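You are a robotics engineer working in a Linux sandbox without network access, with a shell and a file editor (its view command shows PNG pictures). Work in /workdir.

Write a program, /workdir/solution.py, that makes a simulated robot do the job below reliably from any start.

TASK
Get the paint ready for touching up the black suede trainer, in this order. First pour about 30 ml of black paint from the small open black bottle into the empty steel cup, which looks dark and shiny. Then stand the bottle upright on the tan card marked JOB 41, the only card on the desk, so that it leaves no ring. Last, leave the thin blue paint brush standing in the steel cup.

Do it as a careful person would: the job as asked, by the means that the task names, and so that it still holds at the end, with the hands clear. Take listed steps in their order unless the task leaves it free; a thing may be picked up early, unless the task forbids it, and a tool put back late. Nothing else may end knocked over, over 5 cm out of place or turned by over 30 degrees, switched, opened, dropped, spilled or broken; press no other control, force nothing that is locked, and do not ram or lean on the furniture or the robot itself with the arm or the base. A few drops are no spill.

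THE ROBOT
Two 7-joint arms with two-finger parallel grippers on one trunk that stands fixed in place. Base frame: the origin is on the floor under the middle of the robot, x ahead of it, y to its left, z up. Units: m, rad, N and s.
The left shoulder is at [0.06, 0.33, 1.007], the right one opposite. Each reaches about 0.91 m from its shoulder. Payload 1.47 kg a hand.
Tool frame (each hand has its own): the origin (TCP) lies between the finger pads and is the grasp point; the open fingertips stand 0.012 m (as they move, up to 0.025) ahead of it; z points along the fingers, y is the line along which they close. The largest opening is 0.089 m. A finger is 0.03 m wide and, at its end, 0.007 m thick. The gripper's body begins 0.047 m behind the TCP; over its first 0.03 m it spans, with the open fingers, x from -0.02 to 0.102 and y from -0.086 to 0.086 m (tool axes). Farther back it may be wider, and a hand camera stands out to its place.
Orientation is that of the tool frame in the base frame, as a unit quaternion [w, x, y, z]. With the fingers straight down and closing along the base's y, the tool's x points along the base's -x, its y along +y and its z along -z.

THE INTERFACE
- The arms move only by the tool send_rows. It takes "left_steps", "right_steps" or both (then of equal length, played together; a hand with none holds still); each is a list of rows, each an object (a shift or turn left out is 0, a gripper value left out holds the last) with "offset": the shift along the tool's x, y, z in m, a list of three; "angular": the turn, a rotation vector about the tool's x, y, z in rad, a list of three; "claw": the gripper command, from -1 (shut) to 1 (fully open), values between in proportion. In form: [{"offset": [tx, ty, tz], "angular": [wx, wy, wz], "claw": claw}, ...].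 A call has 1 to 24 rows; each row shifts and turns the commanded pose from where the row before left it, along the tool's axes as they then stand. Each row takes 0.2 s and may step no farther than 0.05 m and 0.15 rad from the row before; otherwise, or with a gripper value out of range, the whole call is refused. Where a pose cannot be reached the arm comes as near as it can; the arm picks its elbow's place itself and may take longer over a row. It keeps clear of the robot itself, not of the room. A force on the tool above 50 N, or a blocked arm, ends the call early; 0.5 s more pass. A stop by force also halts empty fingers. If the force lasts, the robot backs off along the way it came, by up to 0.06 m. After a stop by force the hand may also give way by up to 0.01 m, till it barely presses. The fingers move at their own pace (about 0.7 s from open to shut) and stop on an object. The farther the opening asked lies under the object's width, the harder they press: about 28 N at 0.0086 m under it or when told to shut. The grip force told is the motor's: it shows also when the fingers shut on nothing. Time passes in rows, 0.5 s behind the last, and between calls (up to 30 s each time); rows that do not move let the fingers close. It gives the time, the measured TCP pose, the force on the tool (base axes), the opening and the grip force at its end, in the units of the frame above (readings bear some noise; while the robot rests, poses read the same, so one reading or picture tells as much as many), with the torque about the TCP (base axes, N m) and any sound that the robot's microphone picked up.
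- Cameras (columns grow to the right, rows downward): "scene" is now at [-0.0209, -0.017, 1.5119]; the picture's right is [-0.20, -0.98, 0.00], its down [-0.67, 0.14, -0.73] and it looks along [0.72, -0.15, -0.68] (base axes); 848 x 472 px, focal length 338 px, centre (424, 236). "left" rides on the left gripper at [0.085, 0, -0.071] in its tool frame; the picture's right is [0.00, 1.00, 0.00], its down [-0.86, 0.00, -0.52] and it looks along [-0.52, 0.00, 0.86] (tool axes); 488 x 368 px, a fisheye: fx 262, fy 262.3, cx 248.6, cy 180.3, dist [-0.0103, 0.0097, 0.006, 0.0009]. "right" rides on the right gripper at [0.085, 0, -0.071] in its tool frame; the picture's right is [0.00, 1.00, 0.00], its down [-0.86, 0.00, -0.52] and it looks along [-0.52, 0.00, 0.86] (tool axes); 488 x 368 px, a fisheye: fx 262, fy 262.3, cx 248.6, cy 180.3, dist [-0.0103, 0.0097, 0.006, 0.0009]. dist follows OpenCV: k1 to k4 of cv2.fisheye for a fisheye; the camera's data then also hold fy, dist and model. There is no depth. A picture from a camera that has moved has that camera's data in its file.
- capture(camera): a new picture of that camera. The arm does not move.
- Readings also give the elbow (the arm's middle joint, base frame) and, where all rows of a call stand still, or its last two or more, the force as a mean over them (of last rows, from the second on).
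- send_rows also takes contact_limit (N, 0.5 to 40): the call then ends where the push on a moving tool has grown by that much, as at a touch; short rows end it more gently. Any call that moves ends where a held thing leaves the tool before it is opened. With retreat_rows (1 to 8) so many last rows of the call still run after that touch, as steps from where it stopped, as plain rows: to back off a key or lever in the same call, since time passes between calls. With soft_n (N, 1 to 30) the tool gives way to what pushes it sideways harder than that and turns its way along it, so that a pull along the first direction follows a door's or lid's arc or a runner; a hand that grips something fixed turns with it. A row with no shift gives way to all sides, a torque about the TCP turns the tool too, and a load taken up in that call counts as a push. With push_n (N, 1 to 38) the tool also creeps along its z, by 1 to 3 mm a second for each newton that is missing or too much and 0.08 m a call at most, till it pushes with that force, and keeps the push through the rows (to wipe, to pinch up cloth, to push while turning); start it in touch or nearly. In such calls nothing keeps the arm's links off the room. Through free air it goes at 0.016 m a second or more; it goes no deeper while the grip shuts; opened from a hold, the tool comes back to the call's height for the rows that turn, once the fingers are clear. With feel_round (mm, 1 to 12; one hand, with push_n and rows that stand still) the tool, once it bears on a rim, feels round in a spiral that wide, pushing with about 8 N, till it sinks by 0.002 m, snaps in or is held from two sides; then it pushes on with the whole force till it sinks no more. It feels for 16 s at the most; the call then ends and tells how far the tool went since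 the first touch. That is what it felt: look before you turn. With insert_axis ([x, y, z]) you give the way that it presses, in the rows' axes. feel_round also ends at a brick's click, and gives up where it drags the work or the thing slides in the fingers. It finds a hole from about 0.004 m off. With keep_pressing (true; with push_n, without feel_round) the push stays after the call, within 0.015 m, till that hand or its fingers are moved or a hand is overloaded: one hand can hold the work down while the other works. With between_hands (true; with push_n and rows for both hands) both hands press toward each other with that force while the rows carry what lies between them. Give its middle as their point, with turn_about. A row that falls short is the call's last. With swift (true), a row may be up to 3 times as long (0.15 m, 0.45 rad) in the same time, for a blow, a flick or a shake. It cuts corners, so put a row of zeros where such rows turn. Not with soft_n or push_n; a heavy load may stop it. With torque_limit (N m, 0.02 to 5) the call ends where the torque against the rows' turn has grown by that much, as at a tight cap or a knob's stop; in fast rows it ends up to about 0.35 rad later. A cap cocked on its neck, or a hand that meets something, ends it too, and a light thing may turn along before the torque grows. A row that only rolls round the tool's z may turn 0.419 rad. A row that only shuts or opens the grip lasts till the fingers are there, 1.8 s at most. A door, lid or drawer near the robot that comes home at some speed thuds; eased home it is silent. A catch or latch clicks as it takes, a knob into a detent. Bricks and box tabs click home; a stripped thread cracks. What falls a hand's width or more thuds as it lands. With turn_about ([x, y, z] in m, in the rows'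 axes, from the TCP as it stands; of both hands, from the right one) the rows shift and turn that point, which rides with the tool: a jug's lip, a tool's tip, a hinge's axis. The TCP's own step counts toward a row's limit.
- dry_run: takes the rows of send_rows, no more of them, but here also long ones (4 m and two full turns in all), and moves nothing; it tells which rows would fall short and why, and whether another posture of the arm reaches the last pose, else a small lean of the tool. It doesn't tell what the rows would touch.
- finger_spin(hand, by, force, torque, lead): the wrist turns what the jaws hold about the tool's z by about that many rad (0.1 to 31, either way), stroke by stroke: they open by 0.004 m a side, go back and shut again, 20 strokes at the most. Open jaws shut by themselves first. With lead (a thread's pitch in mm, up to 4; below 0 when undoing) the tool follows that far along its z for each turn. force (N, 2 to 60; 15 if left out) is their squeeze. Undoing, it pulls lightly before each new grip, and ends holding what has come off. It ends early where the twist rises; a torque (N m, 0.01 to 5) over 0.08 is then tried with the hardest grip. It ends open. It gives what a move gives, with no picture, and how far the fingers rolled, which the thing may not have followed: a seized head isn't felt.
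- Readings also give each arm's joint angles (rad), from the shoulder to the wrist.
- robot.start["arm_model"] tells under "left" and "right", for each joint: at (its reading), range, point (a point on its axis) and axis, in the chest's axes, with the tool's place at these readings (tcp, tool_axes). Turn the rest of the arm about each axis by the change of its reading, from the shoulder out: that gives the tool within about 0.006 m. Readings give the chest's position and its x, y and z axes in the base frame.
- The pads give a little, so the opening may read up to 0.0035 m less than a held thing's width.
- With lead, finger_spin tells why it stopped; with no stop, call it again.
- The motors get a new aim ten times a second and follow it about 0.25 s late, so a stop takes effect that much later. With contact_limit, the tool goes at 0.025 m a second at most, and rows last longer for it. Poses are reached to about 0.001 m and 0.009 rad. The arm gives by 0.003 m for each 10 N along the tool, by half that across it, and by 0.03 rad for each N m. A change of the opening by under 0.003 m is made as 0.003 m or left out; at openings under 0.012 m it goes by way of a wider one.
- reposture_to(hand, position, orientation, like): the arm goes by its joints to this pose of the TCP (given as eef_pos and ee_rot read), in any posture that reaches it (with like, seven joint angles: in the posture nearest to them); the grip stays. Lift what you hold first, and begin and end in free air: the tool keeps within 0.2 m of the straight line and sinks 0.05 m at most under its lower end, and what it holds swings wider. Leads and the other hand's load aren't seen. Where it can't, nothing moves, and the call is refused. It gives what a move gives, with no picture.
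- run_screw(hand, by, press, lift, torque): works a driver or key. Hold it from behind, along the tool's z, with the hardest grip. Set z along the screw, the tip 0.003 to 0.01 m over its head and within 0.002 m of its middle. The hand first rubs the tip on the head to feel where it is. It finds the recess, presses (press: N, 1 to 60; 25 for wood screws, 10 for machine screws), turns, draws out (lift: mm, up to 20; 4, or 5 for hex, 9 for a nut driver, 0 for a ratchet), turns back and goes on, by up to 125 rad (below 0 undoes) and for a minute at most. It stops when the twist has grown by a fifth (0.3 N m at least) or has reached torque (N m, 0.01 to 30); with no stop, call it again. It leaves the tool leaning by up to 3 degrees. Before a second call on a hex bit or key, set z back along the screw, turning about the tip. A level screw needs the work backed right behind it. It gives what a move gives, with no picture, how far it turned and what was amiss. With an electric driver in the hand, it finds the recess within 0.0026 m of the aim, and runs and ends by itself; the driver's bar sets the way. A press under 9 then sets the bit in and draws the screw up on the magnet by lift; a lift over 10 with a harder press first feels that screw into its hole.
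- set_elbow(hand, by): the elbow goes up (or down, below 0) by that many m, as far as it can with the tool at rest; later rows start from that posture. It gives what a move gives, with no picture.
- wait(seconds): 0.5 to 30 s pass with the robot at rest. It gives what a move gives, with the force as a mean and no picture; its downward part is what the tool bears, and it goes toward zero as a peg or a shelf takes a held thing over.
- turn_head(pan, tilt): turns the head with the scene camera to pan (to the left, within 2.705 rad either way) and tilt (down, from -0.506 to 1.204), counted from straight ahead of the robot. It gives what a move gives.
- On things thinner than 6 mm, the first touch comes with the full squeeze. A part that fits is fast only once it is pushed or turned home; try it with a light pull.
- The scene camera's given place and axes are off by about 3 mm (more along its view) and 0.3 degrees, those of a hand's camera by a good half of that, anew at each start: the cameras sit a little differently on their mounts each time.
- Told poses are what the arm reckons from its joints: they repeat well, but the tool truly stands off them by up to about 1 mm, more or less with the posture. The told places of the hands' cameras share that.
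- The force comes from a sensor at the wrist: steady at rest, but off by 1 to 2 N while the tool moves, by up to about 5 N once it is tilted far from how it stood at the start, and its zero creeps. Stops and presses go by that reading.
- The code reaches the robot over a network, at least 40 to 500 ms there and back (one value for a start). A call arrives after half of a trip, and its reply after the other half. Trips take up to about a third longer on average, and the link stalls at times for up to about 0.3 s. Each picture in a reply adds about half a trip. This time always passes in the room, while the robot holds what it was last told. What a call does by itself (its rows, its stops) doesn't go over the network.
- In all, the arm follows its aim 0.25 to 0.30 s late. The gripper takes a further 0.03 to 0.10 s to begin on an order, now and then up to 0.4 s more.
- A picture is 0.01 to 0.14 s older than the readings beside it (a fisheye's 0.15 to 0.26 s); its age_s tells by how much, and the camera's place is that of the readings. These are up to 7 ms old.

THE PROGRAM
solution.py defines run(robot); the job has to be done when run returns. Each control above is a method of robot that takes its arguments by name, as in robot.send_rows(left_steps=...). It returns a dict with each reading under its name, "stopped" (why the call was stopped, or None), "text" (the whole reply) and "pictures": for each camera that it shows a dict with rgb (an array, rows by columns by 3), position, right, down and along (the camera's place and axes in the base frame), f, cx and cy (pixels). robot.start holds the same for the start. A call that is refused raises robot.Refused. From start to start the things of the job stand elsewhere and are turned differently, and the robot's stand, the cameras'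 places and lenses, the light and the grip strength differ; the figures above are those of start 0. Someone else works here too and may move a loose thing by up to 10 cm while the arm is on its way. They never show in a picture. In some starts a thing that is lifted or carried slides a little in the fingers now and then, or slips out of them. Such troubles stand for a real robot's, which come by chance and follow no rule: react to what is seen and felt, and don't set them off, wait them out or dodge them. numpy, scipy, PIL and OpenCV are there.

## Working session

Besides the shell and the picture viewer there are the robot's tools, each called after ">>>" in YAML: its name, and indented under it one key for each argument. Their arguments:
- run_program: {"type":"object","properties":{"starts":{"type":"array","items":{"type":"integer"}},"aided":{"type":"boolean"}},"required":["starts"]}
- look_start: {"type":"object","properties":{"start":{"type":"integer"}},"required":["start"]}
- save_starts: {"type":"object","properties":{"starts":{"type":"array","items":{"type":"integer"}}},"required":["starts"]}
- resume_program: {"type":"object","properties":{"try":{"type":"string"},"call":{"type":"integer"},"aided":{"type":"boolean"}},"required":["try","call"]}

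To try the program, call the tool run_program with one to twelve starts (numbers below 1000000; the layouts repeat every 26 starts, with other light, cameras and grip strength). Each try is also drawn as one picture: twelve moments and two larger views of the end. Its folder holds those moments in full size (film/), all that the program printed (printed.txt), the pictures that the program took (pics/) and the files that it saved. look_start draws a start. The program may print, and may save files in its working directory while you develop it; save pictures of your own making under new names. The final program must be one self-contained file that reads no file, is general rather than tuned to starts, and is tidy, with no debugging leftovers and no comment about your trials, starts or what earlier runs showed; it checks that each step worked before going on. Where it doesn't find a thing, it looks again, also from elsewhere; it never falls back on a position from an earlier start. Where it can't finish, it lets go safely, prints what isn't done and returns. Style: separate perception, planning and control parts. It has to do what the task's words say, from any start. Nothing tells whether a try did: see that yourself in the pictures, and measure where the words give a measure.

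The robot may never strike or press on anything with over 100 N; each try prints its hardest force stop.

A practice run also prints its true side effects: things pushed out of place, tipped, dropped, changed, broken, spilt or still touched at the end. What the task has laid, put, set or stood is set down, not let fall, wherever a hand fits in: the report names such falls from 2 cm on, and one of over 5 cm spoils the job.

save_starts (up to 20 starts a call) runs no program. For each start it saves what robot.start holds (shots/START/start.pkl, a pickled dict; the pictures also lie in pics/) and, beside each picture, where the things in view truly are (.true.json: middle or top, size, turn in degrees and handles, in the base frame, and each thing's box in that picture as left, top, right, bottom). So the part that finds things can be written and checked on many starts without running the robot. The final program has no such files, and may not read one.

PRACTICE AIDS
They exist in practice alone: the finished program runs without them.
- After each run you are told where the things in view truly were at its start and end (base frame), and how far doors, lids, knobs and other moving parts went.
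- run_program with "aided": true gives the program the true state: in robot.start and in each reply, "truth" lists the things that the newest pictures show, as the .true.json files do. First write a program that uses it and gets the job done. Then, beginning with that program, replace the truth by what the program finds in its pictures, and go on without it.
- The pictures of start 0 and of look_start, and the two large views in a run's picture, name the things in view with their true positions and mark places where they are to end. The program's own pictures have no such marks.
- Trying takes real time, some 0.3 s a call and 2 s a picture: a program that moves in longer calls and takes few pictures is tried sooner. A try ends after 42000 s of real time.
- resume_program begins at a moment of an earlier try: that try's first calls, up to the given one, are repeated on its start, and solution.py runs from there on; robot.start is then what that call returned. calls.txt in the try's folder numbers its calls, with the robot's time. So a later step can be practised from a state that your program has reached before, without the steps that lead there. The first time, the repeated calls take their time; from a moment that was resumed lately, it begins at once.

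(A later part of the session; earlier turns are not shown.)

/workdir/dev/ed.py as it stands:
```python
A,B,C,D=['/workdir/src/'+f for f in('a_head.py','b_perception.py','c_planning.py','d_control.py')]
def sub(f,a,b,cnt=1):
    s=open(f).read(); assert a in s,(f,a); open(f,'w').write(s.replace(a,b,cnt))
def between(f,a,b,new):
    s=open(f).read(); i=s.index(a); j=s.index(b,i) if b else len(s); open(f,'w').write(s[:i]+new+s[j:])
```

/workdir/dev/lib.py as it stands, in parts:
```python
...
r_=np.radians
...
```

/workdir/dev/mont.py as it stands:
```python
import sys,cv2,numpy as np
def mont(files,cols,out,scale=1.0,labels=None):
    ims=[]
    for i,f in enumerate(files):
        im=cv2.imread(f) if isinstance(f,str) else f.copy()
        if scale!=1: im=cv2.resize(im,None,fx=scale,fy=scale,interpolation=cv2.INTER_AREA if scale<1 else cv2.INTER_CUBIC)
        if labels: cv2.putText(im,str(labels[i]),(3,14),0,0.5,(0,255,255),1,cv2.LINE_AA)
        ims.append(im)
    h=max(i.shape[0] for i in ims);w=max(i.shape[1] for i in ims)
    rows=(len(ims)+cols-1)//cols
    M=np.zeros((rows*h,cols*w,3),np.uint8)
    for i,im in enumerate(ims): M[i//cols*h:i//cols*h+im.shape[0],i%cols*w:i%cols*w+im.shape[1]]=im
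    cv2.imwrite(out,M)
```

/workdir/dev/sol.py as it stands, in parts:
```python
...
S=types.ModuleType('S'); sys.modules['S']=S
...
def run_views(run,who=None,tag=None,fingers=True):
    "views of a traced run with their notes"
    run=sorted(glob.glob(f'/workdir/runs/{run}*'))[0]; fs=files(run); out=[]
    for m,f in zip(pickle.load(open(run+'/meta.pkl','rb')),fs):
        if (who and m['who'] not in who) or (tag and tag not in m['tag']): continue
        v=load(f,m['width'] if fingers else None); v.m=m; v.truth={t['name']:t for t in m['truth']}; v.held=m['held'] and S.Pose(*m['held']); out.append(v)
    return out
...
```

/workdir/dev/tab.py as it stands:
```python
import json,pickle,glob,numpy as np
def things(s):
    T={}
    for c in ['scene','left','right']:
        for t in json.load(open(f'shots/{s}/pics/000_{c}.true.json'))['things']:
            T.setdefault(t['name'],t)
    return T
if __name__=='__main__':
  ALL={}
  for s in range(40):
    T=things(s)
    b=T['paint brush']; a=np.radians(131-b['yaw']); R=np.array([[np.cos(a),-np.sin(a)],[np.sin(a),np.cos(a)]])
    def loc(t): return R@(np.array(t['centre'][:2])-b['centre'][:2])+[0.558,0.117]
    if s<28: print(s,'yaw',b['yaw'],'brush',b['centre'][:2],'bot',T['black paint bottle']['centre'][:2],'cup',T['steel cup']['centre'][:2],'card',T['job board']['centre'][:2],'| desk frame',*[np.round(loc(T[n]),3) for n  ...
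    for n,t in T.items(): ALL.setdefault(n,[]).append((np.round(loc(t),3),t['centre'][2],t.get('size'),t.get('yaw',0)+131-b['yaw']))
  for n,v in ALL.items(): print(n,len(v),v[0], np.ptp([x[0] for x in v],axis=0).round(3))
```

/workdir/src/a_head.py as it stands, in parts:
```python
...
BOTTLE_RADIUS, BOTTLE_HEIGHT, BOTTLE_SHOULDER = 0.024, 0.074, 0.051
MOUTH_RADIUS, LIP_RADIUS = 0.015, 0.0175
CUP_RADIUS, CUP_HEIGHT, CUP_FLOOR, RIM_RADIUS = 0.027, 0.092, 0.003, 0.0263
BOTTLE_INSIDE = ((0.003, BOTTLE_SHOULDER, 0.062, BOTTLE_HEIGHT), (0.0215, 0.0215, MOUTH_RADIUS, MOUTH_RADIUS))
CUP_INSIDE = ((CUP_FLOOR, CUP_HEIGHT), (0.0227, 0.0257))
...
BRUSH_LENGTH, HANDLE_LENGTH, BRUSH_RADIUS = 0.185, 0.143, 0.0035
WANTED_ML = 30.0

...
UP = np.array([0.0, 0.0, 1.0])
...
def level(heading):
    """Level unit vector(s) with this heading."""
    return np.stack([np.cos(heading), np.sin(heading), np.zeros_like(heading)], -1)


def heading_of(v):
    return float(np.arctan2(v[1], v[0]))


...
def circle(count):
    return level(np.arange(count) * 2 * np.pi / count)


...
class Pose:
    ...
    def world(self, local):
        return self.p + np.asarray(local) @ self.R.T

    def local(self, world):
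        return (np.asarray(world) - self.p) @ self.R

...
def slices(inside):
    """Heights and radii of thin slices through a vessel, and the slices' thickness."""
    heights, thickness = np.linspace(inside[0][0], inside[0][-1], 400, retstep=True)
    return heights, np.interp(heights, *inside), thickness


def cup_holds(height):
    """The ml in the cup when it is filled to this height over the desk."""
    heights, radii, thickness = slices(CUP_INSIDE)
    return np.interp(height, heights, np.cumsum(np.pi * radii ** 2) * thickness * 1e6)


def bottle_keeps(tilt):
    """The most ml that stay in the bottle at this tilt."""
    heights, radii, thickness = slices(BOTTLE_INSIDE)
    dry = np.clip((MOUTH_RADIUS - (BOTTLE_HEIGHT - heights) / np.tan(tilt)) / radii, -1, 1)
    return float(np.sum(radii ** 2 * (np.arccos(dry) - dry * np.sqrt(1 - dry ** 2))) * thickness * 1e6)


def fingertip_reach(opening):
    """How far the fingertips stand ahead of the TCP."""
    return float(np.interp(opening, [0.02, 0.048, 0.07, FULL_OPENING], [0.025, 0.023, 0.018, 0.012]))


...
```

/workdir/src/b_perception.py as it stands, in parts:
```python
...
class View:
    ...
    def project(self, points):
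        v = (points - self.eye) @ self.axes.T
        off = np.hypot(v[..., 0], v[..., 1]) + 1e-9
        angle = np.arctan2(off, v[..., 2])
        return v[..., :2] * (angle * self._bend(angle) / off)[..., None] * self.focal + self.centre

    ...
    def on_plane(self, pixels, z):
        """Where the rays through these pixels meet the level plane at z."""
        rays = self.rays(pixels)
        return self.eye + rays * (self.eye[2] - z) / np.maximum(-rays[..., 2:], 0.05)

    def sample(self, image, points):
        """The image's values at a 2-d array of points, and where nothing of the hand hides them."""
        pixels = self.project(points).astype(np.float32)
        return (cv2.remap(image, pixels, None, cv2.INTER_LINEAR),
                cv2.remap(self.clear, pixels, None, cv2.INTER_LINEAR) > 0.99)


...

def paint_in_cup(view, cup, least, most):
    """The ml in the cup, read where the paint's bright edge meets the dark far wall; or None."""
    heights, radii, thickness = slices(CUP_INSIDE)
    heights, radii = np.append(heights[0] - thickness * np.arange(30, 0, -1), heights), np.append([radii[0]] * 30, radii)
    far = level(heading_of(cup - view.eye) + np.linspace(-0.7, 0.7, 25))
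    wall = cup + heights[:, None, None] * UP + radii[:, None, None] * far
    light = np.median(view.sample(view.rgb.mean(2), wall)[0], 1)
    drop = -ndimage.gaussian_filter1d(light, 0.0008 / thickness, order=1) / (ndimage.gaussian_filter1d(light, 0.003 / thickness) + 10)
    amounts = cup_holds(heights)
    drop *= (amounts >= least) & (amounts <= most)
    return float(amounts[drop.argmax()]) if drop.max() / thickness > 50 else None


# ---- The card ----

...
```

View /workdir/dev/m.png

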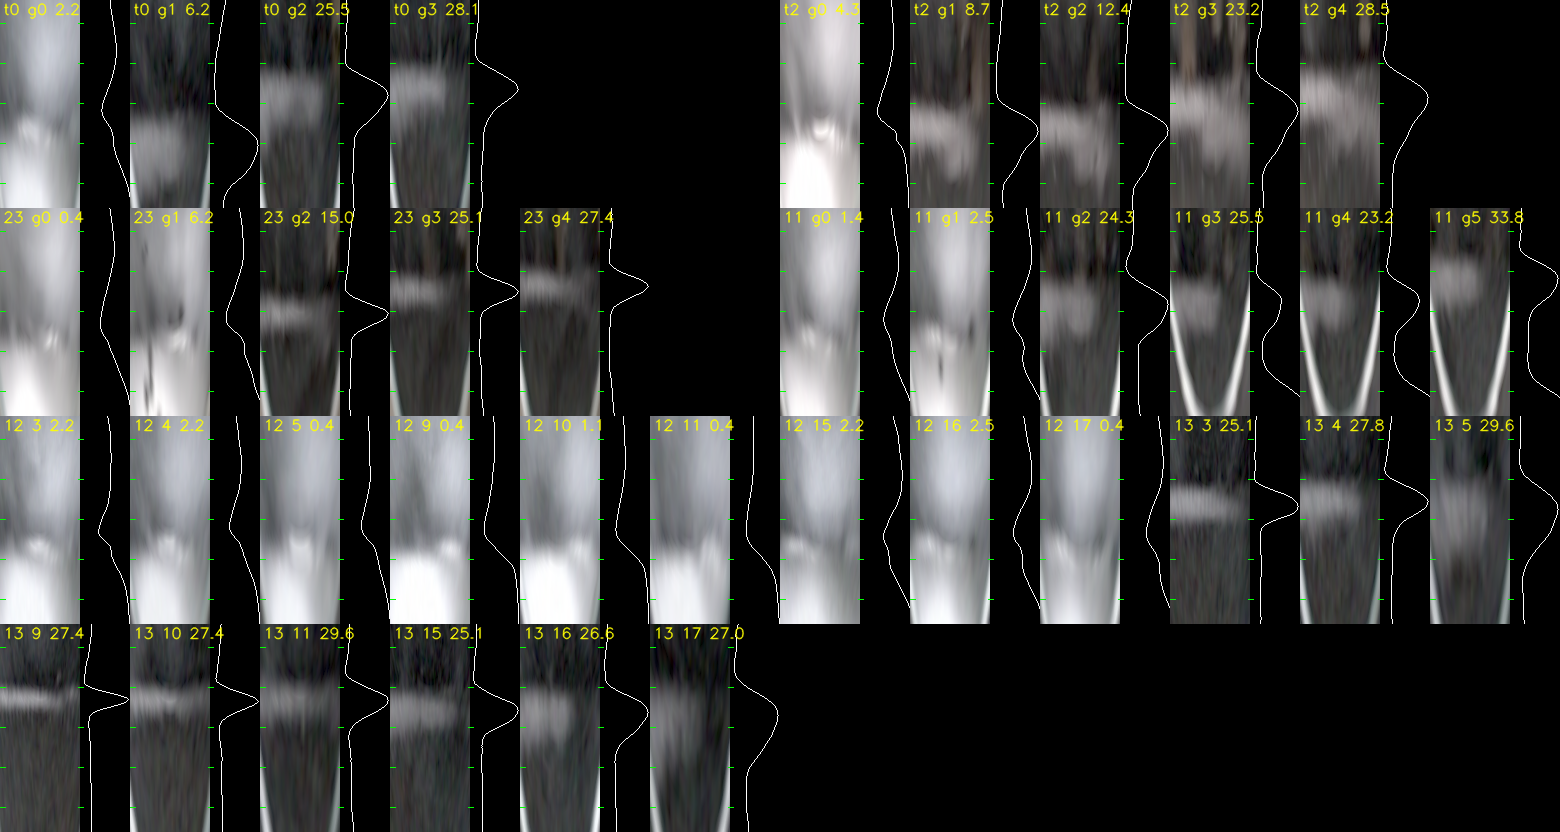

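```bash
cd /workdir; python3 - <<'E'
import sys; sys.path.insert(0,'dev')
from ed import *
between(B,"def paint_in_cup","# ---- The card",'''def paint_in_cup(view, cup):
    """The ml in the cup, read where the bright edge of the paint or the bare floor ends at the far wall; or None."""
    heights = np.arange(-0.006, 0.045, 0.00025)
    far = level(heading_of(cup - view.eye) + np.linspace(-0.6, 0.6, 41))
    wall = cup + heights[:, None, None] * UP + np.interp(heights, *CUP_INSIDE)[:, None, None] * far
    light, shown = view.sample(view.rgb.mean(2), wall)
    shown &= np.linalg.norm(view.on_plane(view.project(wall), cup[2] + CUP_HEIGHT)[..., :2] - cup[:2], axis=2) < RIM_RADIUS - 0.002
    rows = shown.mean(1) > 0.4
    if rows.sum() < 100:
        return None
    heights, light = heights[rows], ndimage.gaussian_filter1d((light * shown).sum(1)[rows] / shown.sum(1)[rows], 2)
    band = int(np.argmax(light > 0.8 * light.max()))
    dark = light[band:band + 60].min()
    if dark > 0.7 * light.max():
        return None
    edge = band + np.argmax(light[band:] < (light.max() + dark) / 2)
    return float(cup_holds(heights[edge] - MENISCUS))


''')
sub(A,"WANTED_ML = 30.0","MENISCUS, POURING_HEAD = 0.001, 0.004\nWANTED_ML = 30.0")
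between(A,"def bottle_keeps","def fingertip_reach",'''def bottle_keeps(tilt):
    """The most ml that stay in the bottle at this tilt; the thick paint stands a little over the lip."""
    heights, radii, thickness = slices(BOTTLE_INSIDE)
    surface = MOUTH_RADIUS - ((BOTTLE_HEIGHT - heights) * np.cos(tilt) + POURING_HEAD) / np.sin(tilt)
    dry = np.clip(surface / radii, -1, 1)
    return float(np.sum(radii ** 2 * (np.arccos(dry) - dry * np.sqrt(1 - dry ** 2))) * thickness * 1e6)


''')
E
python3 dev/t26.py 011_start0 011_start2 011_start23 011_start11 012 013; python3 - <<'E'
import sys; sys.path.insert(0,'/workdir/dev')
from sol import *
print({t:round(S.bottle_keeps(np.radians(t)),1) for t in (40,50,55,60,65,68,70,75,78,80,85,88,93,100,105,110)})
E
for s in 2 11; do echo == $s; grep "refit_bottle\|DIP\|GAUGE\|VIEW.* d[0-9]" runs/011_start$s/log.txt | cut -c1-125; done
```

```text
{40: 83.8, 50: 78.4, 55: 74.5, 60: 69.3, 65: 62.3, 68: 56.9, 70: 53.0, 75: 43.0, 78: 37.1, 80: 33.3, 85: 24.0, 88: 18.8, 93: 11.0, 100: 3.3, 105: 1.3, 110: 0.5}
== 2
   refit_bottle (array([ 23.9,   0.3, -28.5]), 'tilt', 0.0, array([0.8005, 0.4409, 0.7366]))
   refit_bottle (array([ 24.1,  -0.4, -29. ]), 'tilt', 0.2, array([0.8004, 0.4411, 0.7369]))
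   refit_bottle (array([ 24.5,  -0.4, -29.4]), 'tilt', 0.2, array([ 0.3869, -0.0269,  0.9015]))
   refit_bottle (array([ 28.3,   0.1, -26.1]), 'tilt', 0.0, array([ 0.3877, -0.0283,  0.7361]))
   refit_bottle (array([ 28.4,   0.1, -26. ]), 'tilt', 0.1, array([ 0.3878, -0.0284,  0.7364]))
   refit_bottle (array([ 28.2,  -0.2, -25.5]), 'tilt', 0.4, array([ 0.3988, -0.1708,  0.8998]))
   refit_bottle (array([ 23. ,  -0.7, -27.3]), 'tilt', 5.8, array([ 0.448 , -0.1879,  0.7924]))
GAUGE 0.0 range -3.0 0.0
DIP 67.99609755026158
  VIEW 32 right tip_bottle d1 black paint bottle[0.469, -0.214, 0.851]t44 steel cup[0.506, -0.225, 0.746]t0 paint brush[0.689
   refit_bottle (array([ 24.5,  -0.5, -28.7]), 'tilt', 42.1, array([ 0.4709, -0.2152,  0.8497]))
  VIEW 33 right wait d1 black paint bottle[0.466, -0.213, 0.823]t70 steel cup[0.506, -0.225, 0.746]t0 paint brush[0.689, 0.25
   refit_bottle (array([ 22.3,  -0.2, -27.4]), 'tilt', 0.5, array([ 0.4476, -0.1886,  0.7943]))
GAUGE 11.4 range -3.0 35.98035985742742
DIP 77.12528080661923
  VIEW 36 right tip_bottle d2 black paint bottle[0.462, -0.212, 0.848]t38 steel cup[0.506, -0.225, 0.746]t0 paint brush[0.689
   refit_bottle (array([ 20.2,   0.1, -34.6]), 'tilt', 34.4, array([ 0.4708, -0.2154,  0.8518]))
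   refit_bottle (array([ 16.5,  -0.5, -29.2]), 'tilt', 6.4, array([ 0.4471, -0.1879,  0.7921]))
GAUGE 15.1 range 8.369628526737726 35.98035985742742
DIP 75.2023175711304
  VIEW 39 right tip_bottle d3 black paint bottle[0.465, -0.213, 0.85]t44 steel cup[0.506, -0.225, 0.746]t0 paint brush[0.689,
   refit_bottle (array([ 16.5,   0. , -30.5]), 'tilt', 41.3, array([ 0.47  , -0.2152,  0.8495]))
  VIEW 40 right wait d3 black paint bottle[0.465, -0.213, 0.827]t77 steel cup[0.506, -0.225, 0.746]t0 paint brush[0.689, 0.25
   refit_bottle (array([ 14.9,  -0.8, -29.2]), 'tilt', 1.4, array([ 0.4476, -0.1885,  0.7933]))
GAUGE 25.1 range 12.11475510590089 53.85792780397648
DIP 77.70109286319617
  VIEW 43 right tip_bottle d4 black paint bottle[0.466, -0.213, 0.851]t46 steel cup[0.506, -0.225, 0.746]t0 paint brush[0.689
   refit_bottle (array([ 19.7,  -0. , -34.4]), 'tilt', 43.2, array([ 0.4744, -0.2168,  0.8536]))
  VIEW 44 right wait d4 black paint bottle[0.465, -0.213, 0.828]t81 steel cup[0.506, -0.225, 0.746]t0 paint brush[0.689, 0.25
   refit_bottle (array([ 15.5,  -0.4, -29.3]), 'tilt', 0.5, array([ 0.4478, -0.1894,  0.7946]))
GAUGE 30.4 range 22.146161219114546 59.786690061761355
   refit_bottle (array([  6.1,   0.2, -27.3]), 'tilt', 7.9, array([ 0.6536, -0.2103,  0.889 ]))
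   refit_bottle (array([  6.5,   0.2, -27.6]), 'tilt', 0.5, array([ 0.7715, -0.2357,  0.7791]))
== 11
   refit_bottle (array([ 24.2,  -0.6, -28.3]), 'tilt', nan, array([0.5418, 0.3675, 0.735 ]))
   refit_bottle (array([ 24.3,   1.8, -28.2]), 'tilt', 0.1, array([0.5413, 0.3648, 0.7351]))
   refit_bottle (array([ 26.6,   1.8, -28.8]), 'tilt', 1.8, array([ 0.4944, -0.1923,  0.9007]))
   refit_bottle (array([ 28.3,   1.4, -26.4]), 'tilt', nan, array([ 0.4925, -0.1889,  0.736 ]))
   refit_bottle (array([ 27.7,  -1.3, -26.3]), 'tilt', 0.0, array([ 0.4927, -0.1864,  0.7357]))
   refit_bottle (array([ 27.7,  -0.6, -26.3]), 'tilt', 0.3, array([ 0.5167, -0.218 ,  0.9001]))
   refit_bottle (array([ 27.8,  -1.4, -26.2]), 'tilt', 0.0, array([ 0.5448, -0.2783,  0.7941]))
GAUGE 0.0 range -3.0 0.0
DIP 67.99609755026158
  VIEW 32 right tip_bottle d1 black paint bottle[0.575, -0.287, 0.849]t42 steel cup[0.613, -0.294, 0.746]t0 paint brush[0.558
   refit_bottle (array([ 28.2,  -1.1, -26.5]), 'tilt', 42.1, array([ 0.5744, -0.2846,  0.8478]))
  VIEW 33 right wait d1 black paint bottle[0.572, -0.286, 0.827]t67 steel cup[0.613, -0.294, 0.746]t0 paint brush[0.558, 0.11
   refit_bottle (array([ 28.6,  -1.2, -26.9]), 'tilt', 0.2, array([ 0.5505, -0.2622,  0.795 ]))
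GAUGE 5.3 range -3.0 35.98035985742742
DIP 80.25760505343261
  VIEW 36 right tip_bottle d2 black paint bottle[0.576, -0.307, 0.847]t42 steel cup[0.613, -0.294, 0.746]t0 paint brush[0.558
   refit_bottle (array([ 27.7,  -1.4, -25.6]), 'tilt', 42.6, array([ 0.5742, -0.3047,  0.8453]))
  VIEW 37 right wait d2 black paint bottle[0.576, -0.309, 0.826]t83 steel cup[0.613, -0.294, 0.746]t0 paint brush[0.558, 0.11
   refit_bottle (array([ 30.4,  -1.2, -24.2]), 'tilt', 4.1, array([ 0.5515, -0.2616,  0.7934]))
GAUGE 25.1 range 2.3117461729553153 65.63322759685711
DIP 82.99354187081501
  VIEW 40 right tip_bottle d3 black paint bottle[0.577, -0.307, 0.848]t41 steel cup[0.613, -0.294, 0.746]t0 paint brush[0.558
   refit_bottle (array([ 29.7,  -1.9, -22.7]), 'tilt', 42.8, array([ 0.5746, -0.305 ,  0.8455]))
  VIEW 41 right wait d3 black paint bottle[0.576, -0.308, 0.829]t82 steel cup[0.613, -0.294, 0.746]t0 paint brush[0.558, 0.11
   refit_bottle (array([ 30.5,  -1. , -24. ]), 'tilt', 0.3, array([ 0.5506, -0.2615,  0.794 ]))
GAUGE 25.8 range 22.146161219114546 71.59808421388274
DIP 85.44736042730055
  VIEW 44 right tip_bottle d4 black paint bottle[0.576, -0.307, 0.847]t41 steel cup[0.613, -0.294, 0.746]t0 paint brush[0.558
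   refit_bottle (array([ 30.6,  -1.7, -23.1]), 'tilt', 42.9, array([ 0.5744, -0.3047,  0.8451]))
  VIEW 45 right wait d4 black paint bottle[0.577, -0.308, 0.826]t85 steel cup[0.613, -0.294, 0.746]t0 paint brush[0.558, 0.11
   refit_bottle (array([ 30.4,  -1.2, -24.2]), 'tilt', 0.2, array([ 0.5511, -0.2621,  0.7938]))
GAUGE 23.7 range 22.846468113342 76.6459808206357
DIP 89.50959352134444
  VIEW 48 right tip_bottle d5 black paint bottle[0.577, -0.308, 0.846]t42 steel cup[0.613, -0.294, 0.746]t0 paint brush[0.558
   refit_bottle (array([ 30.1,  -1.7, -23. ]), 'tilt', 43.0, array([ 0.5745, -0.3057,  0.8443]))
  VIEW 49 right wait d5 black paint bottle[0.579, -0.309, 0.825]t93 steel cup[0.613, -0.294, 0.746]t0 paint brush[0.558, 0.11
   refit_bottle (array([ 33.5,  -1.5, -20.4]), 'tilt', 6.3, array([ 0.5517, -0.2617,  0.7947]))
GAUGE 33.3 range 20.748843034058037 84.22523480931189
   refit_bottle (array([ 33.9,  -1.3, -20.7]), 'tilt', 0.3, array([ 0.7081, -0.1017,  0.9015]))
   refit_bottle (array([ 33.7,  -0.8, -21. ]), 'tilt', 0.5, array([ 0.8364, -0.1114,  0.7781]))
```

View /workdir/dev/m.png

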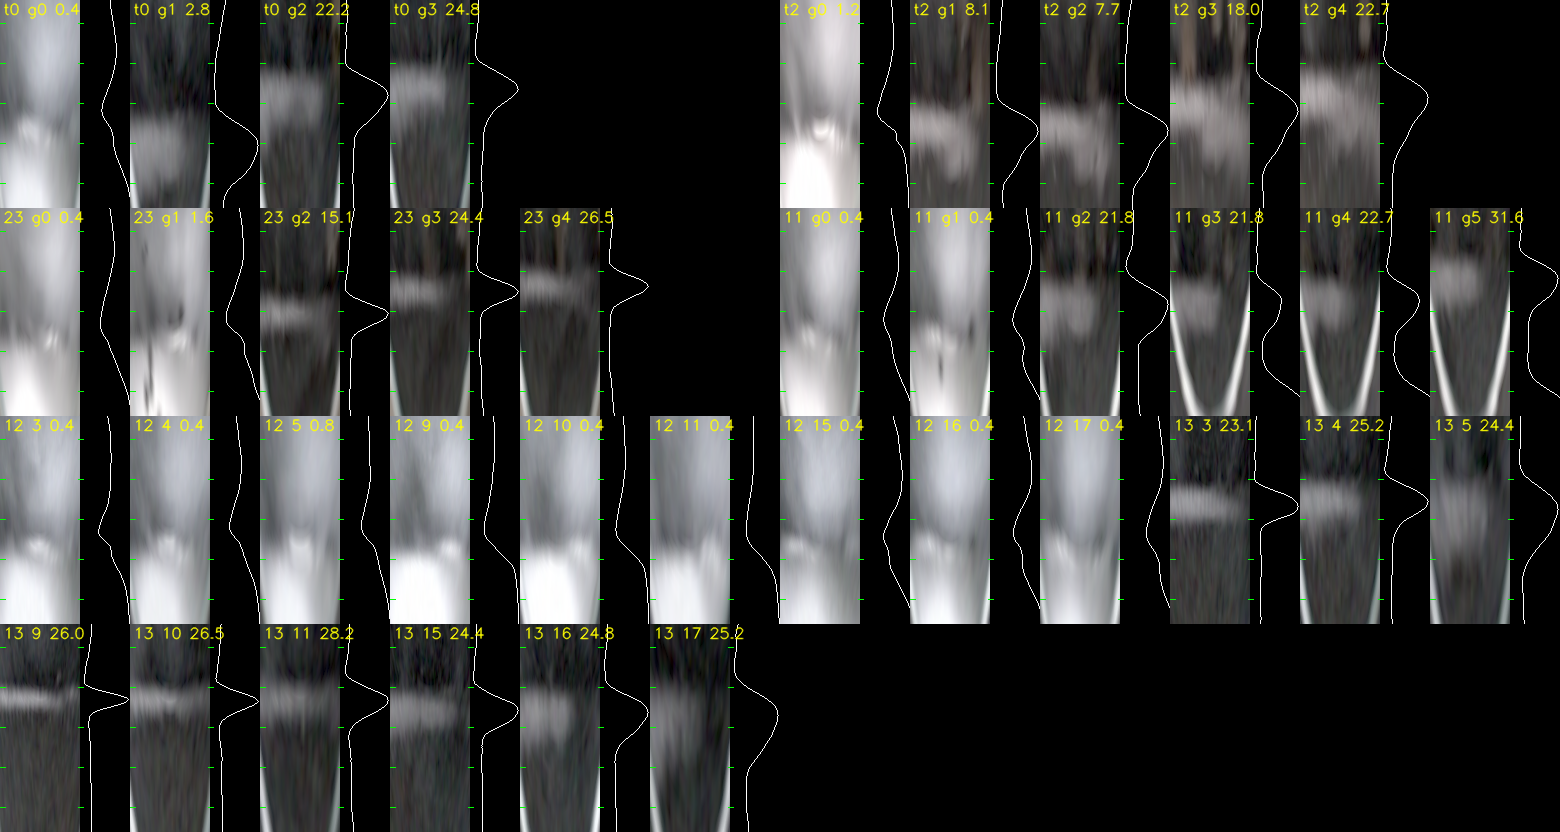

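```bash
cd /workdir; python3 - <<'E'
import sys; sys.path.insert(0,'dev')
from ed import *
sub(A,"MENISCUS, POURING_HEAD = 0.001, 0.004","MENISCUS, POURING_HEAD = 0.002, 0.004")
E
cat > dev/t27.py <<'E'
from t15 import *
ims=[];lab=[]
for run in sys.argv[1:]:
    vs=run_views(run,tag='b',fingers=False)
    for v in [vs[i] for i in (1,2,3,4,6)]:
        ims.append((255*(v.rgb/255)**0.7).astype(np.uint8)[...,::-1].copy()); lab.append(f"{run[-2:]} {v.m['n']}")
mont(ims,5,'dev/m.png',0.62,lab)
E
python3 dev/t27.py 011_start0 011_start2 011_start23 011_start11; for s in 0 2 23 11; do echo == $s; awk '/pick_brush/{p=1} p' runs/011_start$s/log.txt | sed 's/black paint bottle\[[^]]*\]t[0-9]* //; s/steel cup\[[^]]*\]t0//; s/ q\[.*\]//' | cut -c1-130 | head -26; done | head -60
```

```text
== 0
  VIEW 49 right pick_brush   paint brush[0.558, 0.117, 0.712]t22
   refit_brush Brush(butt=array([0.617 , 0.0459, 0.7112]), way=array([-0.6536,  0.7569,  0.    ]))
351.6 r send_rows p[0.5742 0.0947 0.7728] w0.0216 F[0.0, -0.22, 0.11] 
353.4 r send_rows p[0.5754 0.0957 0.7447] w0.0216 F[0.0, 0.0, 0.0] 
356.4 r send_rows p[0.5738 0.0951 0.7333] w0.0216 F[0.2, -0.1, 0.2] stopped in row 12 (right hand): the force on the tool changed 
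357.9 r send_rows p[0.5739 0.0951 0.7334] w0.0216 F[0.1, 0.0, 0.2] 
358.9 r send_rows p[0.5752 0.095  0.7351] w0.0060 F[0.47, -0.36, 0.78] 
360.6 r send_rows p[0.5726 0.0949 0.7522] w0.0060 F[-0.1, 0.2, -0.1] 
  VIEW 50 right trav b  paint brush[0.555, 0.116, 0.729]t24
363.3 r send_rows p[0.5746 0.0953 0.8715] w0.0060 F[0.0, -0.4, -0.4] 
  VIEW 51 right trav b  paint brush[0.557, 0.116, 0.848]t24
   ranked (7, 13, 3.26)
367.2 r send_rows p[ 0.6574 -0.1214  0.9373] w0.0060 F[-0.3, -0.3, 0.5] 
370.7 r send_rows p[ 0.737  -0.3384  1.0002] w0.0060 F[0.1, -0.1, 0.2] 
  VIEW 52 right trav b  paint brush[0.752, -0.343, 0.967]t77
372.5 r send_rows p[ 0.7368 -0.3377  0.9648] w0.0060 F[0.0, -0.1, 0.1] 
  VIEW 53 right trav b  paint brush[0.752, -0.343, 0.932]t78
379.4 r send_rows p[ 0.7276 -0.3354  0.8277] w0.0060 F[0.6, -0.2, 0.7] stopped in row 17 (right hand): the force on the tool chang
380.9 r wait p[ 0.7275 -0.3354  0.8277] w0.0060 F[0.31, -0.22, 0.58] 
  VIEW 54 right trav b  paint brush[0.743, -0.34, 0.794]t77
382.1 r send_rows p[ 0.7275 -0.3354  0.8278] w0.0300 F[0.18, -0.23, 0.34] 
384.8 r send_rows p[ 0.6716 -0.3202  0.8603] w0.0300 F[0.1, -0.4, 0.4] 
  VIEW 55 right trav b  paint brush[0.747, -0.341, 0.788]t65
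387.5 r send_rows p[ 0.6717 -0.3201  0.981 ] w0.0300 F[-0.1, 0.0, 0.1] 
  VIEW 56 right trav b  paint brush[0.747, -0.341, 0.788]t65
389.1 r send_rows p[ 0.6718 -0.3201  0.9808] w0.0300 F[0.13, -0.06, 0.24] 
== 2
  VIEW 52 left pick_brush   paint brush[0.689, 0.254, 0.712]t22
   refit_brush Brush(butt=array([0.6831, 0.1616, 0.7096]), way=array([ 0.073 ,  0.9973, -0.    ]))
394.6 l send_rows p[0.6886 0.2269 0.7711] w0.0220 F[-0.44, -0.23, -0.16] 
396.6 l send_rows p[0.6881 0.2261 0.7427] w0.0220 F[-0.4, 0.1, -0.1] 
399.3 l send_rows p[0.6884 0.2262 0.7337] w0.0220 F[-0.3, 0.0, 0.0] stopped in row 10 (left hand): the force on the tool changed b
401.0 l send_rows p[0.6884 0.2262 0.7337] w0.0220 F[-0.5, 0.1, -0.1] 
402.6 l send_rows p[0.6882 0.226  0.7347] w0.0060 F[-0.15, -0.16, -0.31] 
404.4 l send_rows p[0.6875 0.2262 0.7528] w0.0060 F[-0.5, -0.3, -0.5] 
  VIEW 53 left trav b  paint brush[0.69, 0.254, 0.73]t21
407.5 l send_rows p[0.6877 0.2264 0.87  ] w0.0060 F[-0.2, -0.3, -0.8] 
  VIEW 54 left trav b  paint brush[0.69, 0.254, 0.847]t22
   ranked (11, 13, 3.27)
412.1 l send_rows p[ 0.6009 -0.004   0.9341] w0.0060 F[0.9, -0.6, -0.8] 
415.9 l send_rows p[ 0.5129 -0.2315  1.0012] w0.0060 F[2.5, -1.5, -2.1] 
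  VIEW 55 left trav b  paint brush[0.522, -0.244, 0.969]t77
418.1 l send_rows p[ 0.512  -0.2324  0.9633] w0.0060 F[2.4, -1.9, -1.8] 
  VIEW 56 left trav b  paint brush[0.522, -0.244, 0.93]t77
425.4 l send_rows p[ 0.5062 -0.2255  0.8284] w0.0056 F[2.3, -2.5, -0.8] stopped in row 17 (left hand): the force on the tool chang
427.0 l wait p[ 0.5064 -0.2252  0.8284] w0.0056 F[2.17, -2.27, -1.16] 
  VIEW 57 left trav b  paint brush[0.516, -0.237, 0.794]t77
428.6 l send_rows p[ 0.5064 -0.2252  0.8284] w0.0300 F[2.2, -2.07, -1.52] 
431.5 l send_rows p[ 0.4698 -0.1797  0.8618] w0.0300 F[2.2, -1.9, -1.8] 
  VIEW 58 left trav b  paint brush[0.52, -0.237, 0.788]t65
434.5 l send_rows p[ 0.4695 -0.1798  0.9787] w0.0300 F[2.3, -1.8, -1.7] 
  VIEW 59 left trav b  paint brush[0.52, -0.237, 0.788]t65
436.6 l send_rows p[ 0.4696 -0.18    0.9788] w0.0300 F[2.31, -1.88, -1.75] 
== 23
  VIEW 54 left pick_brush   paint brush[0.689, 0.183, 0.712]t22
   refit_brush Brush(butt=array([0.6817, 0.0893, 0.7108]), way=array([ 0.0711,  0.9975, -0.    ]))
370.9 l send_rows p[0.6882 0.1538 0.7722] w0.0216 F[-0.06, 0.13, -0.32] 
372.7 l send_rows p[0.686  0.154  0.7436] w0.0216 F[-0.4, 0.2, -0.5] 
375.4 l send_rows p[0.6868 0.154  0.7336] w0.0216 F[-0.5, 0.1, 0.3] stopped in row 10 (left hand): the force on the tool changed b
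```

View /workdir/dev/m.png

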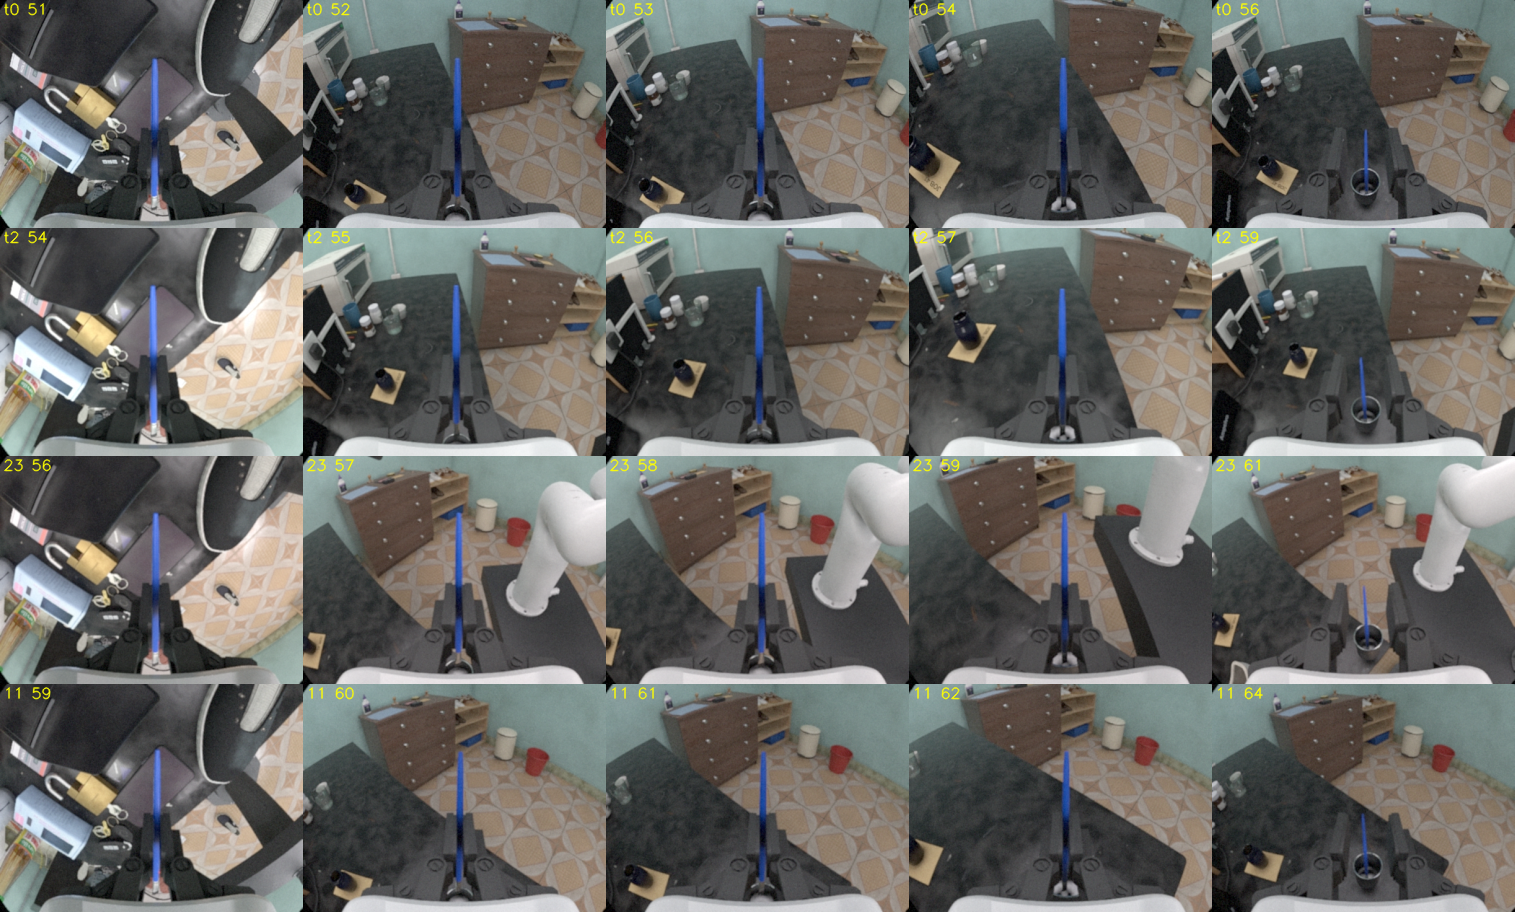

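```bash
cd /workdir; cat > dev/t27.py <<'E'
from t15 import *
ims=[];lab=[]
for run in sys.argv[1:]:
    vs=run_views(run,tag='b')
    for v in [vs[i] for i in (3,4,5,6)]:
        im=(255*(v.rgb/255)**0.6).astype(np.uint8)[...,::-1].copy()
        c=np.array(v.truth['steel cup']['centre'])+0.046*S.UP
        im=cv2.resize(im[200:368,160:340],None,fx=2,fy=2,interpolation=cv2.INTER_CUBIC)
        for p in v.project(c+0.0263*S.circle(16)): cv2.circle(im,(int((p[0]-160)*2),int((p[1]-200)*2)),1,(0,255,0),-1)
        m=cv2.resize(v.clear[200:368,160:340],None,fx=2,fy=2); im[cv2.Canny((m*255).astype(np.uint8),50,100)>0]=(0,0,255)
        ims.append(im); lab.append(f"{run[-2:]} {v.m['n']}")
mont(ims,4,'dev/m.png',1,lab)
E
python3 dev/t27.py 011_start0 011_start23
```

```text
(no output)
```

View /workdir/dev/m.png

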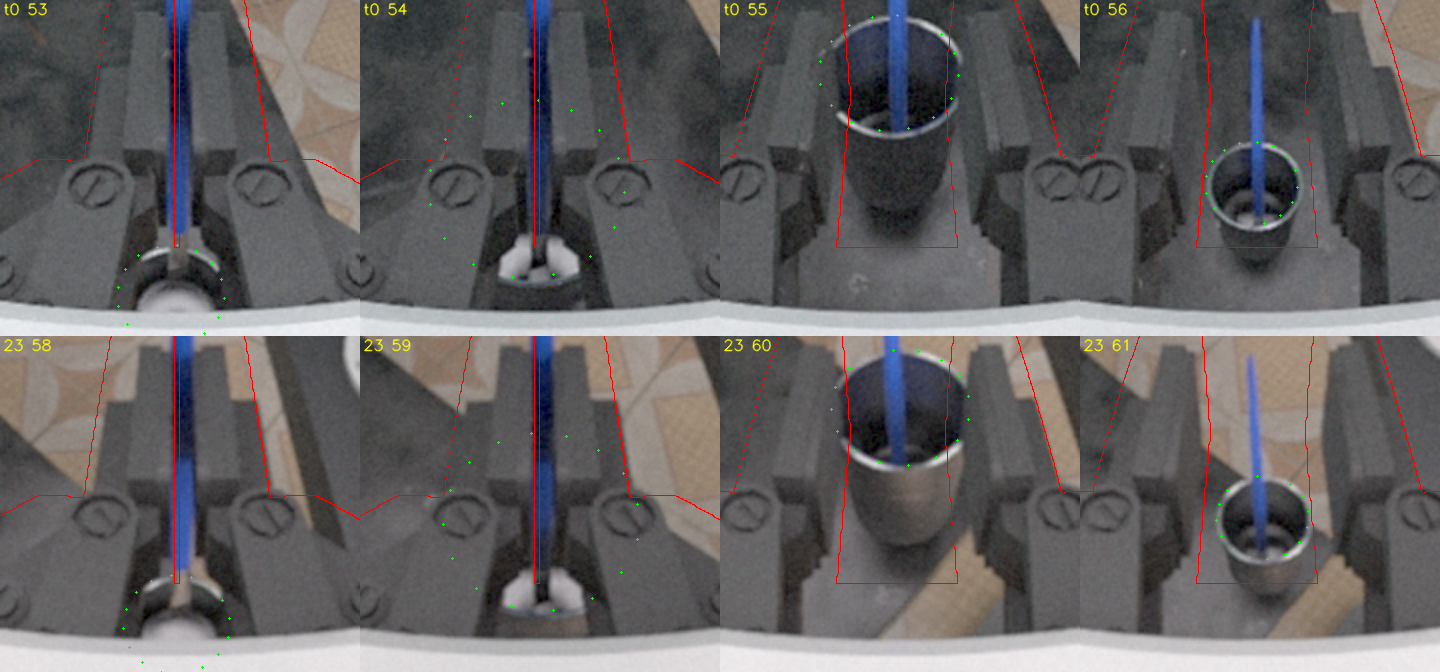

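```bash
cd /workdir; cat > dev/t28.py <<'E'
from t15 import *
ims=[]
for run in sys.argv[1:]:
    for v in run_views(run,tag='b',fingers=False)[:5]:
        ang=np.radians(np.arange(-15,72,0.1)); ys=np.linspace(-0.06,0.06,25)
        P=S.CAMERA_AT+0.1*np.stack([-np.sin(ang)[None]+0*ys[:,None],ys[:,None]+0*ang[None],np.cos(ang)[None]+0*ys[:,None]],-1)
        im=v.sample(cv2.GaussianBlur(v.rgb,(0,0),0.8),v.tool.world(P))[0]
        r,g,b=np.moveaxis(im[8:17].mean(0),1,0); bl=np.log((b+6)/(np.maximum(r,g)+6))
        on=np.nonzero(bl>0.3)[0]; a0,a1=ang[on[0]],ang[on[-1]]
        T=np.array(v.truth['paint brush']['centre']); 
        print(run[-2:],v.m['n'],np.degrees([a0,a1]).round(1),'x',(85-92.5*np.tan([a0,a1])).round(1),'true centre',(v.tool.local(T)*1000).round(1),'weakest',bl[on[0]+5:on[-1]-5].min().round(2),'outside',np.r_[bl[:on[0]-8],bl[on[-1]+8:]].max().round(2))
        pl=np.zeros((22,len(ang),3),np.uint8); cv2.polylines(pl,[np.c_[np.arange(len(ang)),18-bl*14].astype(np.int32)],False,(255,255,255))
        ims.append(np.vstack([(255*(im/255)**0.6).astype(np.uint8)[...,::-1],pl]))
mont(ims,1,'dev/m.png')
E
python3 dev/t28.py 011_start0 011_start2 011_start23 011_start11; cat dev/t10.py
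```

```text
t0 50 [12.  60.9] x [ 65.3 -81.2] true centre [-28.6  -2.2  22.1] weakest 0.46 outside 0.13
t0 51 [12.  60.7] x [ 65.3 -79.8] true centre [-27.9  -1.7  22.3] weakest 0.35 outside 0.11
t0 52 [12.  60.9] x [ 65.3 -81.2] true centre [-27.8  -1.2  23.5] weakest 0.52 outside 0.16
t0 53 [12.1 61. ] x [ 65.2 -81.9] true centre [-27.5  -1.   23.3] weakest 0.56 outside 0.17
t0 54 [11.9 60.5] x [ 65.5 -78.5] true centre [-28.2  -1.6  23.3] weakest 0.32 outside 0.12
t2 53 [11.7 60.4] x [ 65.8 -77.8] true centre [-28.   -1.   21.8] weakest 0.42 outside 0.14
t2 54 [11.7 60.3] x [ 65.8 -77.2] true centre [-27.5  -0.6  22.2] weakest 0.41 outside 0.1
t2 55 [11.7 60.5] x [ 65.8 -78.5] true centre [-27.4  -0.6  23. ] weakest 0.55 outside 0.03
t2 56 [12.2 60.6] x [ 65.  -79.2] true centre [-28.6  -0.5  22.7] weakest 0.56 outside 0.03
t2 57 [12.9 59.9] x [ 63.8 -74.6] true centre [-29.6  -0.5  23.5] weakest 0.33 outside 0.19
23 55 [11.4 60.8] x [ 66.3 -80.5] true centre [-27.7  -0.4  22.4] weakest 0.38 outside 0.08
23 56 [11.4 60.7] x [ 66.3 -79.8] true centre [-28.3   0.8  22.6] weakest 0.34 outside 0.08
23 57 [10.  60.9] x [ 68.7 -81.2] true centre [-28.5   0.1  22.9] weakest 0.26 outside 0.01
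23 58 [ 9.  60.9] x [ 70.3 -81.2] true centre [-28.1  -0.   22.5] weakest 0.27 outside 0.01
23 59 [ 5.9 58.4] x [ 75.4 -65.4] true centre [-28.1  -0.2  23.2] weakest -0.45 outside 0.26
11 58 [14.6 61.2] x [ 60.9 -83.3] true centre [-31.2   1.3  21.8] weakest 0.39 outside 0.14
11 59 [14.5 61.2] x [ 61.1 -83.3] true centre [-31.4   1.4  22.3] weakest 0.37 outside 0.09
11 60 [16.  61.3] x [ 58.5 -84. ] true centre [-32.6   0.5  21.6] weakest 0.06 outside 0.03
11 61 [16.1 61.3] x [ 58.3 -84. ] true centre [-32.3   0.2  22.1] weakest 0.06 outside 0.04
11 62 [16.2 60.6] x [ 58.1 -79.2] true centre [-31.6  -0.   20.8] weakest 0.08 outside 0.08
import sys,time; sys.path.insert(0,'dev')
from fake import *
d=lambda a:int(round(np.degrees(a)))
for s in range(int(sys.argv[1]),26,int(sys.argv[2])):
    t=time.time(); D,room,C,P=fake(s); out=f"{s} cup{P['cup'][:2]} "
    def start(h):
        r=S.rest_pose(S.SIDES[h]); return r,C[h].easy_posture(r.p[None],r.R[None])[0]
    o=S.ranked(S.bottle_pick_options(C['left'],P['bottle'],S.FETCH_PITCHES,S.GRIP_HEIGHT),C['left'],room,S.hand_spheres(0.07),start('left'),['bottle'])
    R=o[0].poses[-1].R; out+=f"pick {o[0].score:.1f} p{d(np.arcsin(-R[2,2]))} |"
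    for p in (42,):
        held=S.in_hand(np.radians(p),S.GRIP_HEIGHT); sph=np.vstack([S.hand_spheres(0.048),S.bottle_spheres(held)])
        o=S.ranked(S.pour_options(C['right'],held,P['cup'],np.radians(85)),C['right'],room,sph,None,['bottle','cup'])
        g=S.ranked(S.gauge_options(C['right'],held,P['cup']),C['right'],room,sph,None,['bottle'])
        c=S.ranked(S.bottle_stand_options(C['right'],held,P['card'],0.02*S.level(np.radians(things(s)['job board']['yaw']+90))),C['right'],room,sph,None,['bottle'])
        f=C['right'].facing(P['cup'])
        out+=f" p{p}:"+(f"{o[0].score:.1f} h{d(o[0].detail.heading-f)} a{d(o[0].detail.toward-o[0].detail.heading)} f{o[0].detail.rises[11]*1000:.0f}" if o else 'NONE')+(f" g{g[0].score:.1f} h{d(g[0].detail-f)} n{len(g)}" if g else ' gNONE')+(f" c{c[0].score:.1f}" if c else ' cNONE')
    print(out,f'{time.time()-t:.0f}s',flush=True)
```

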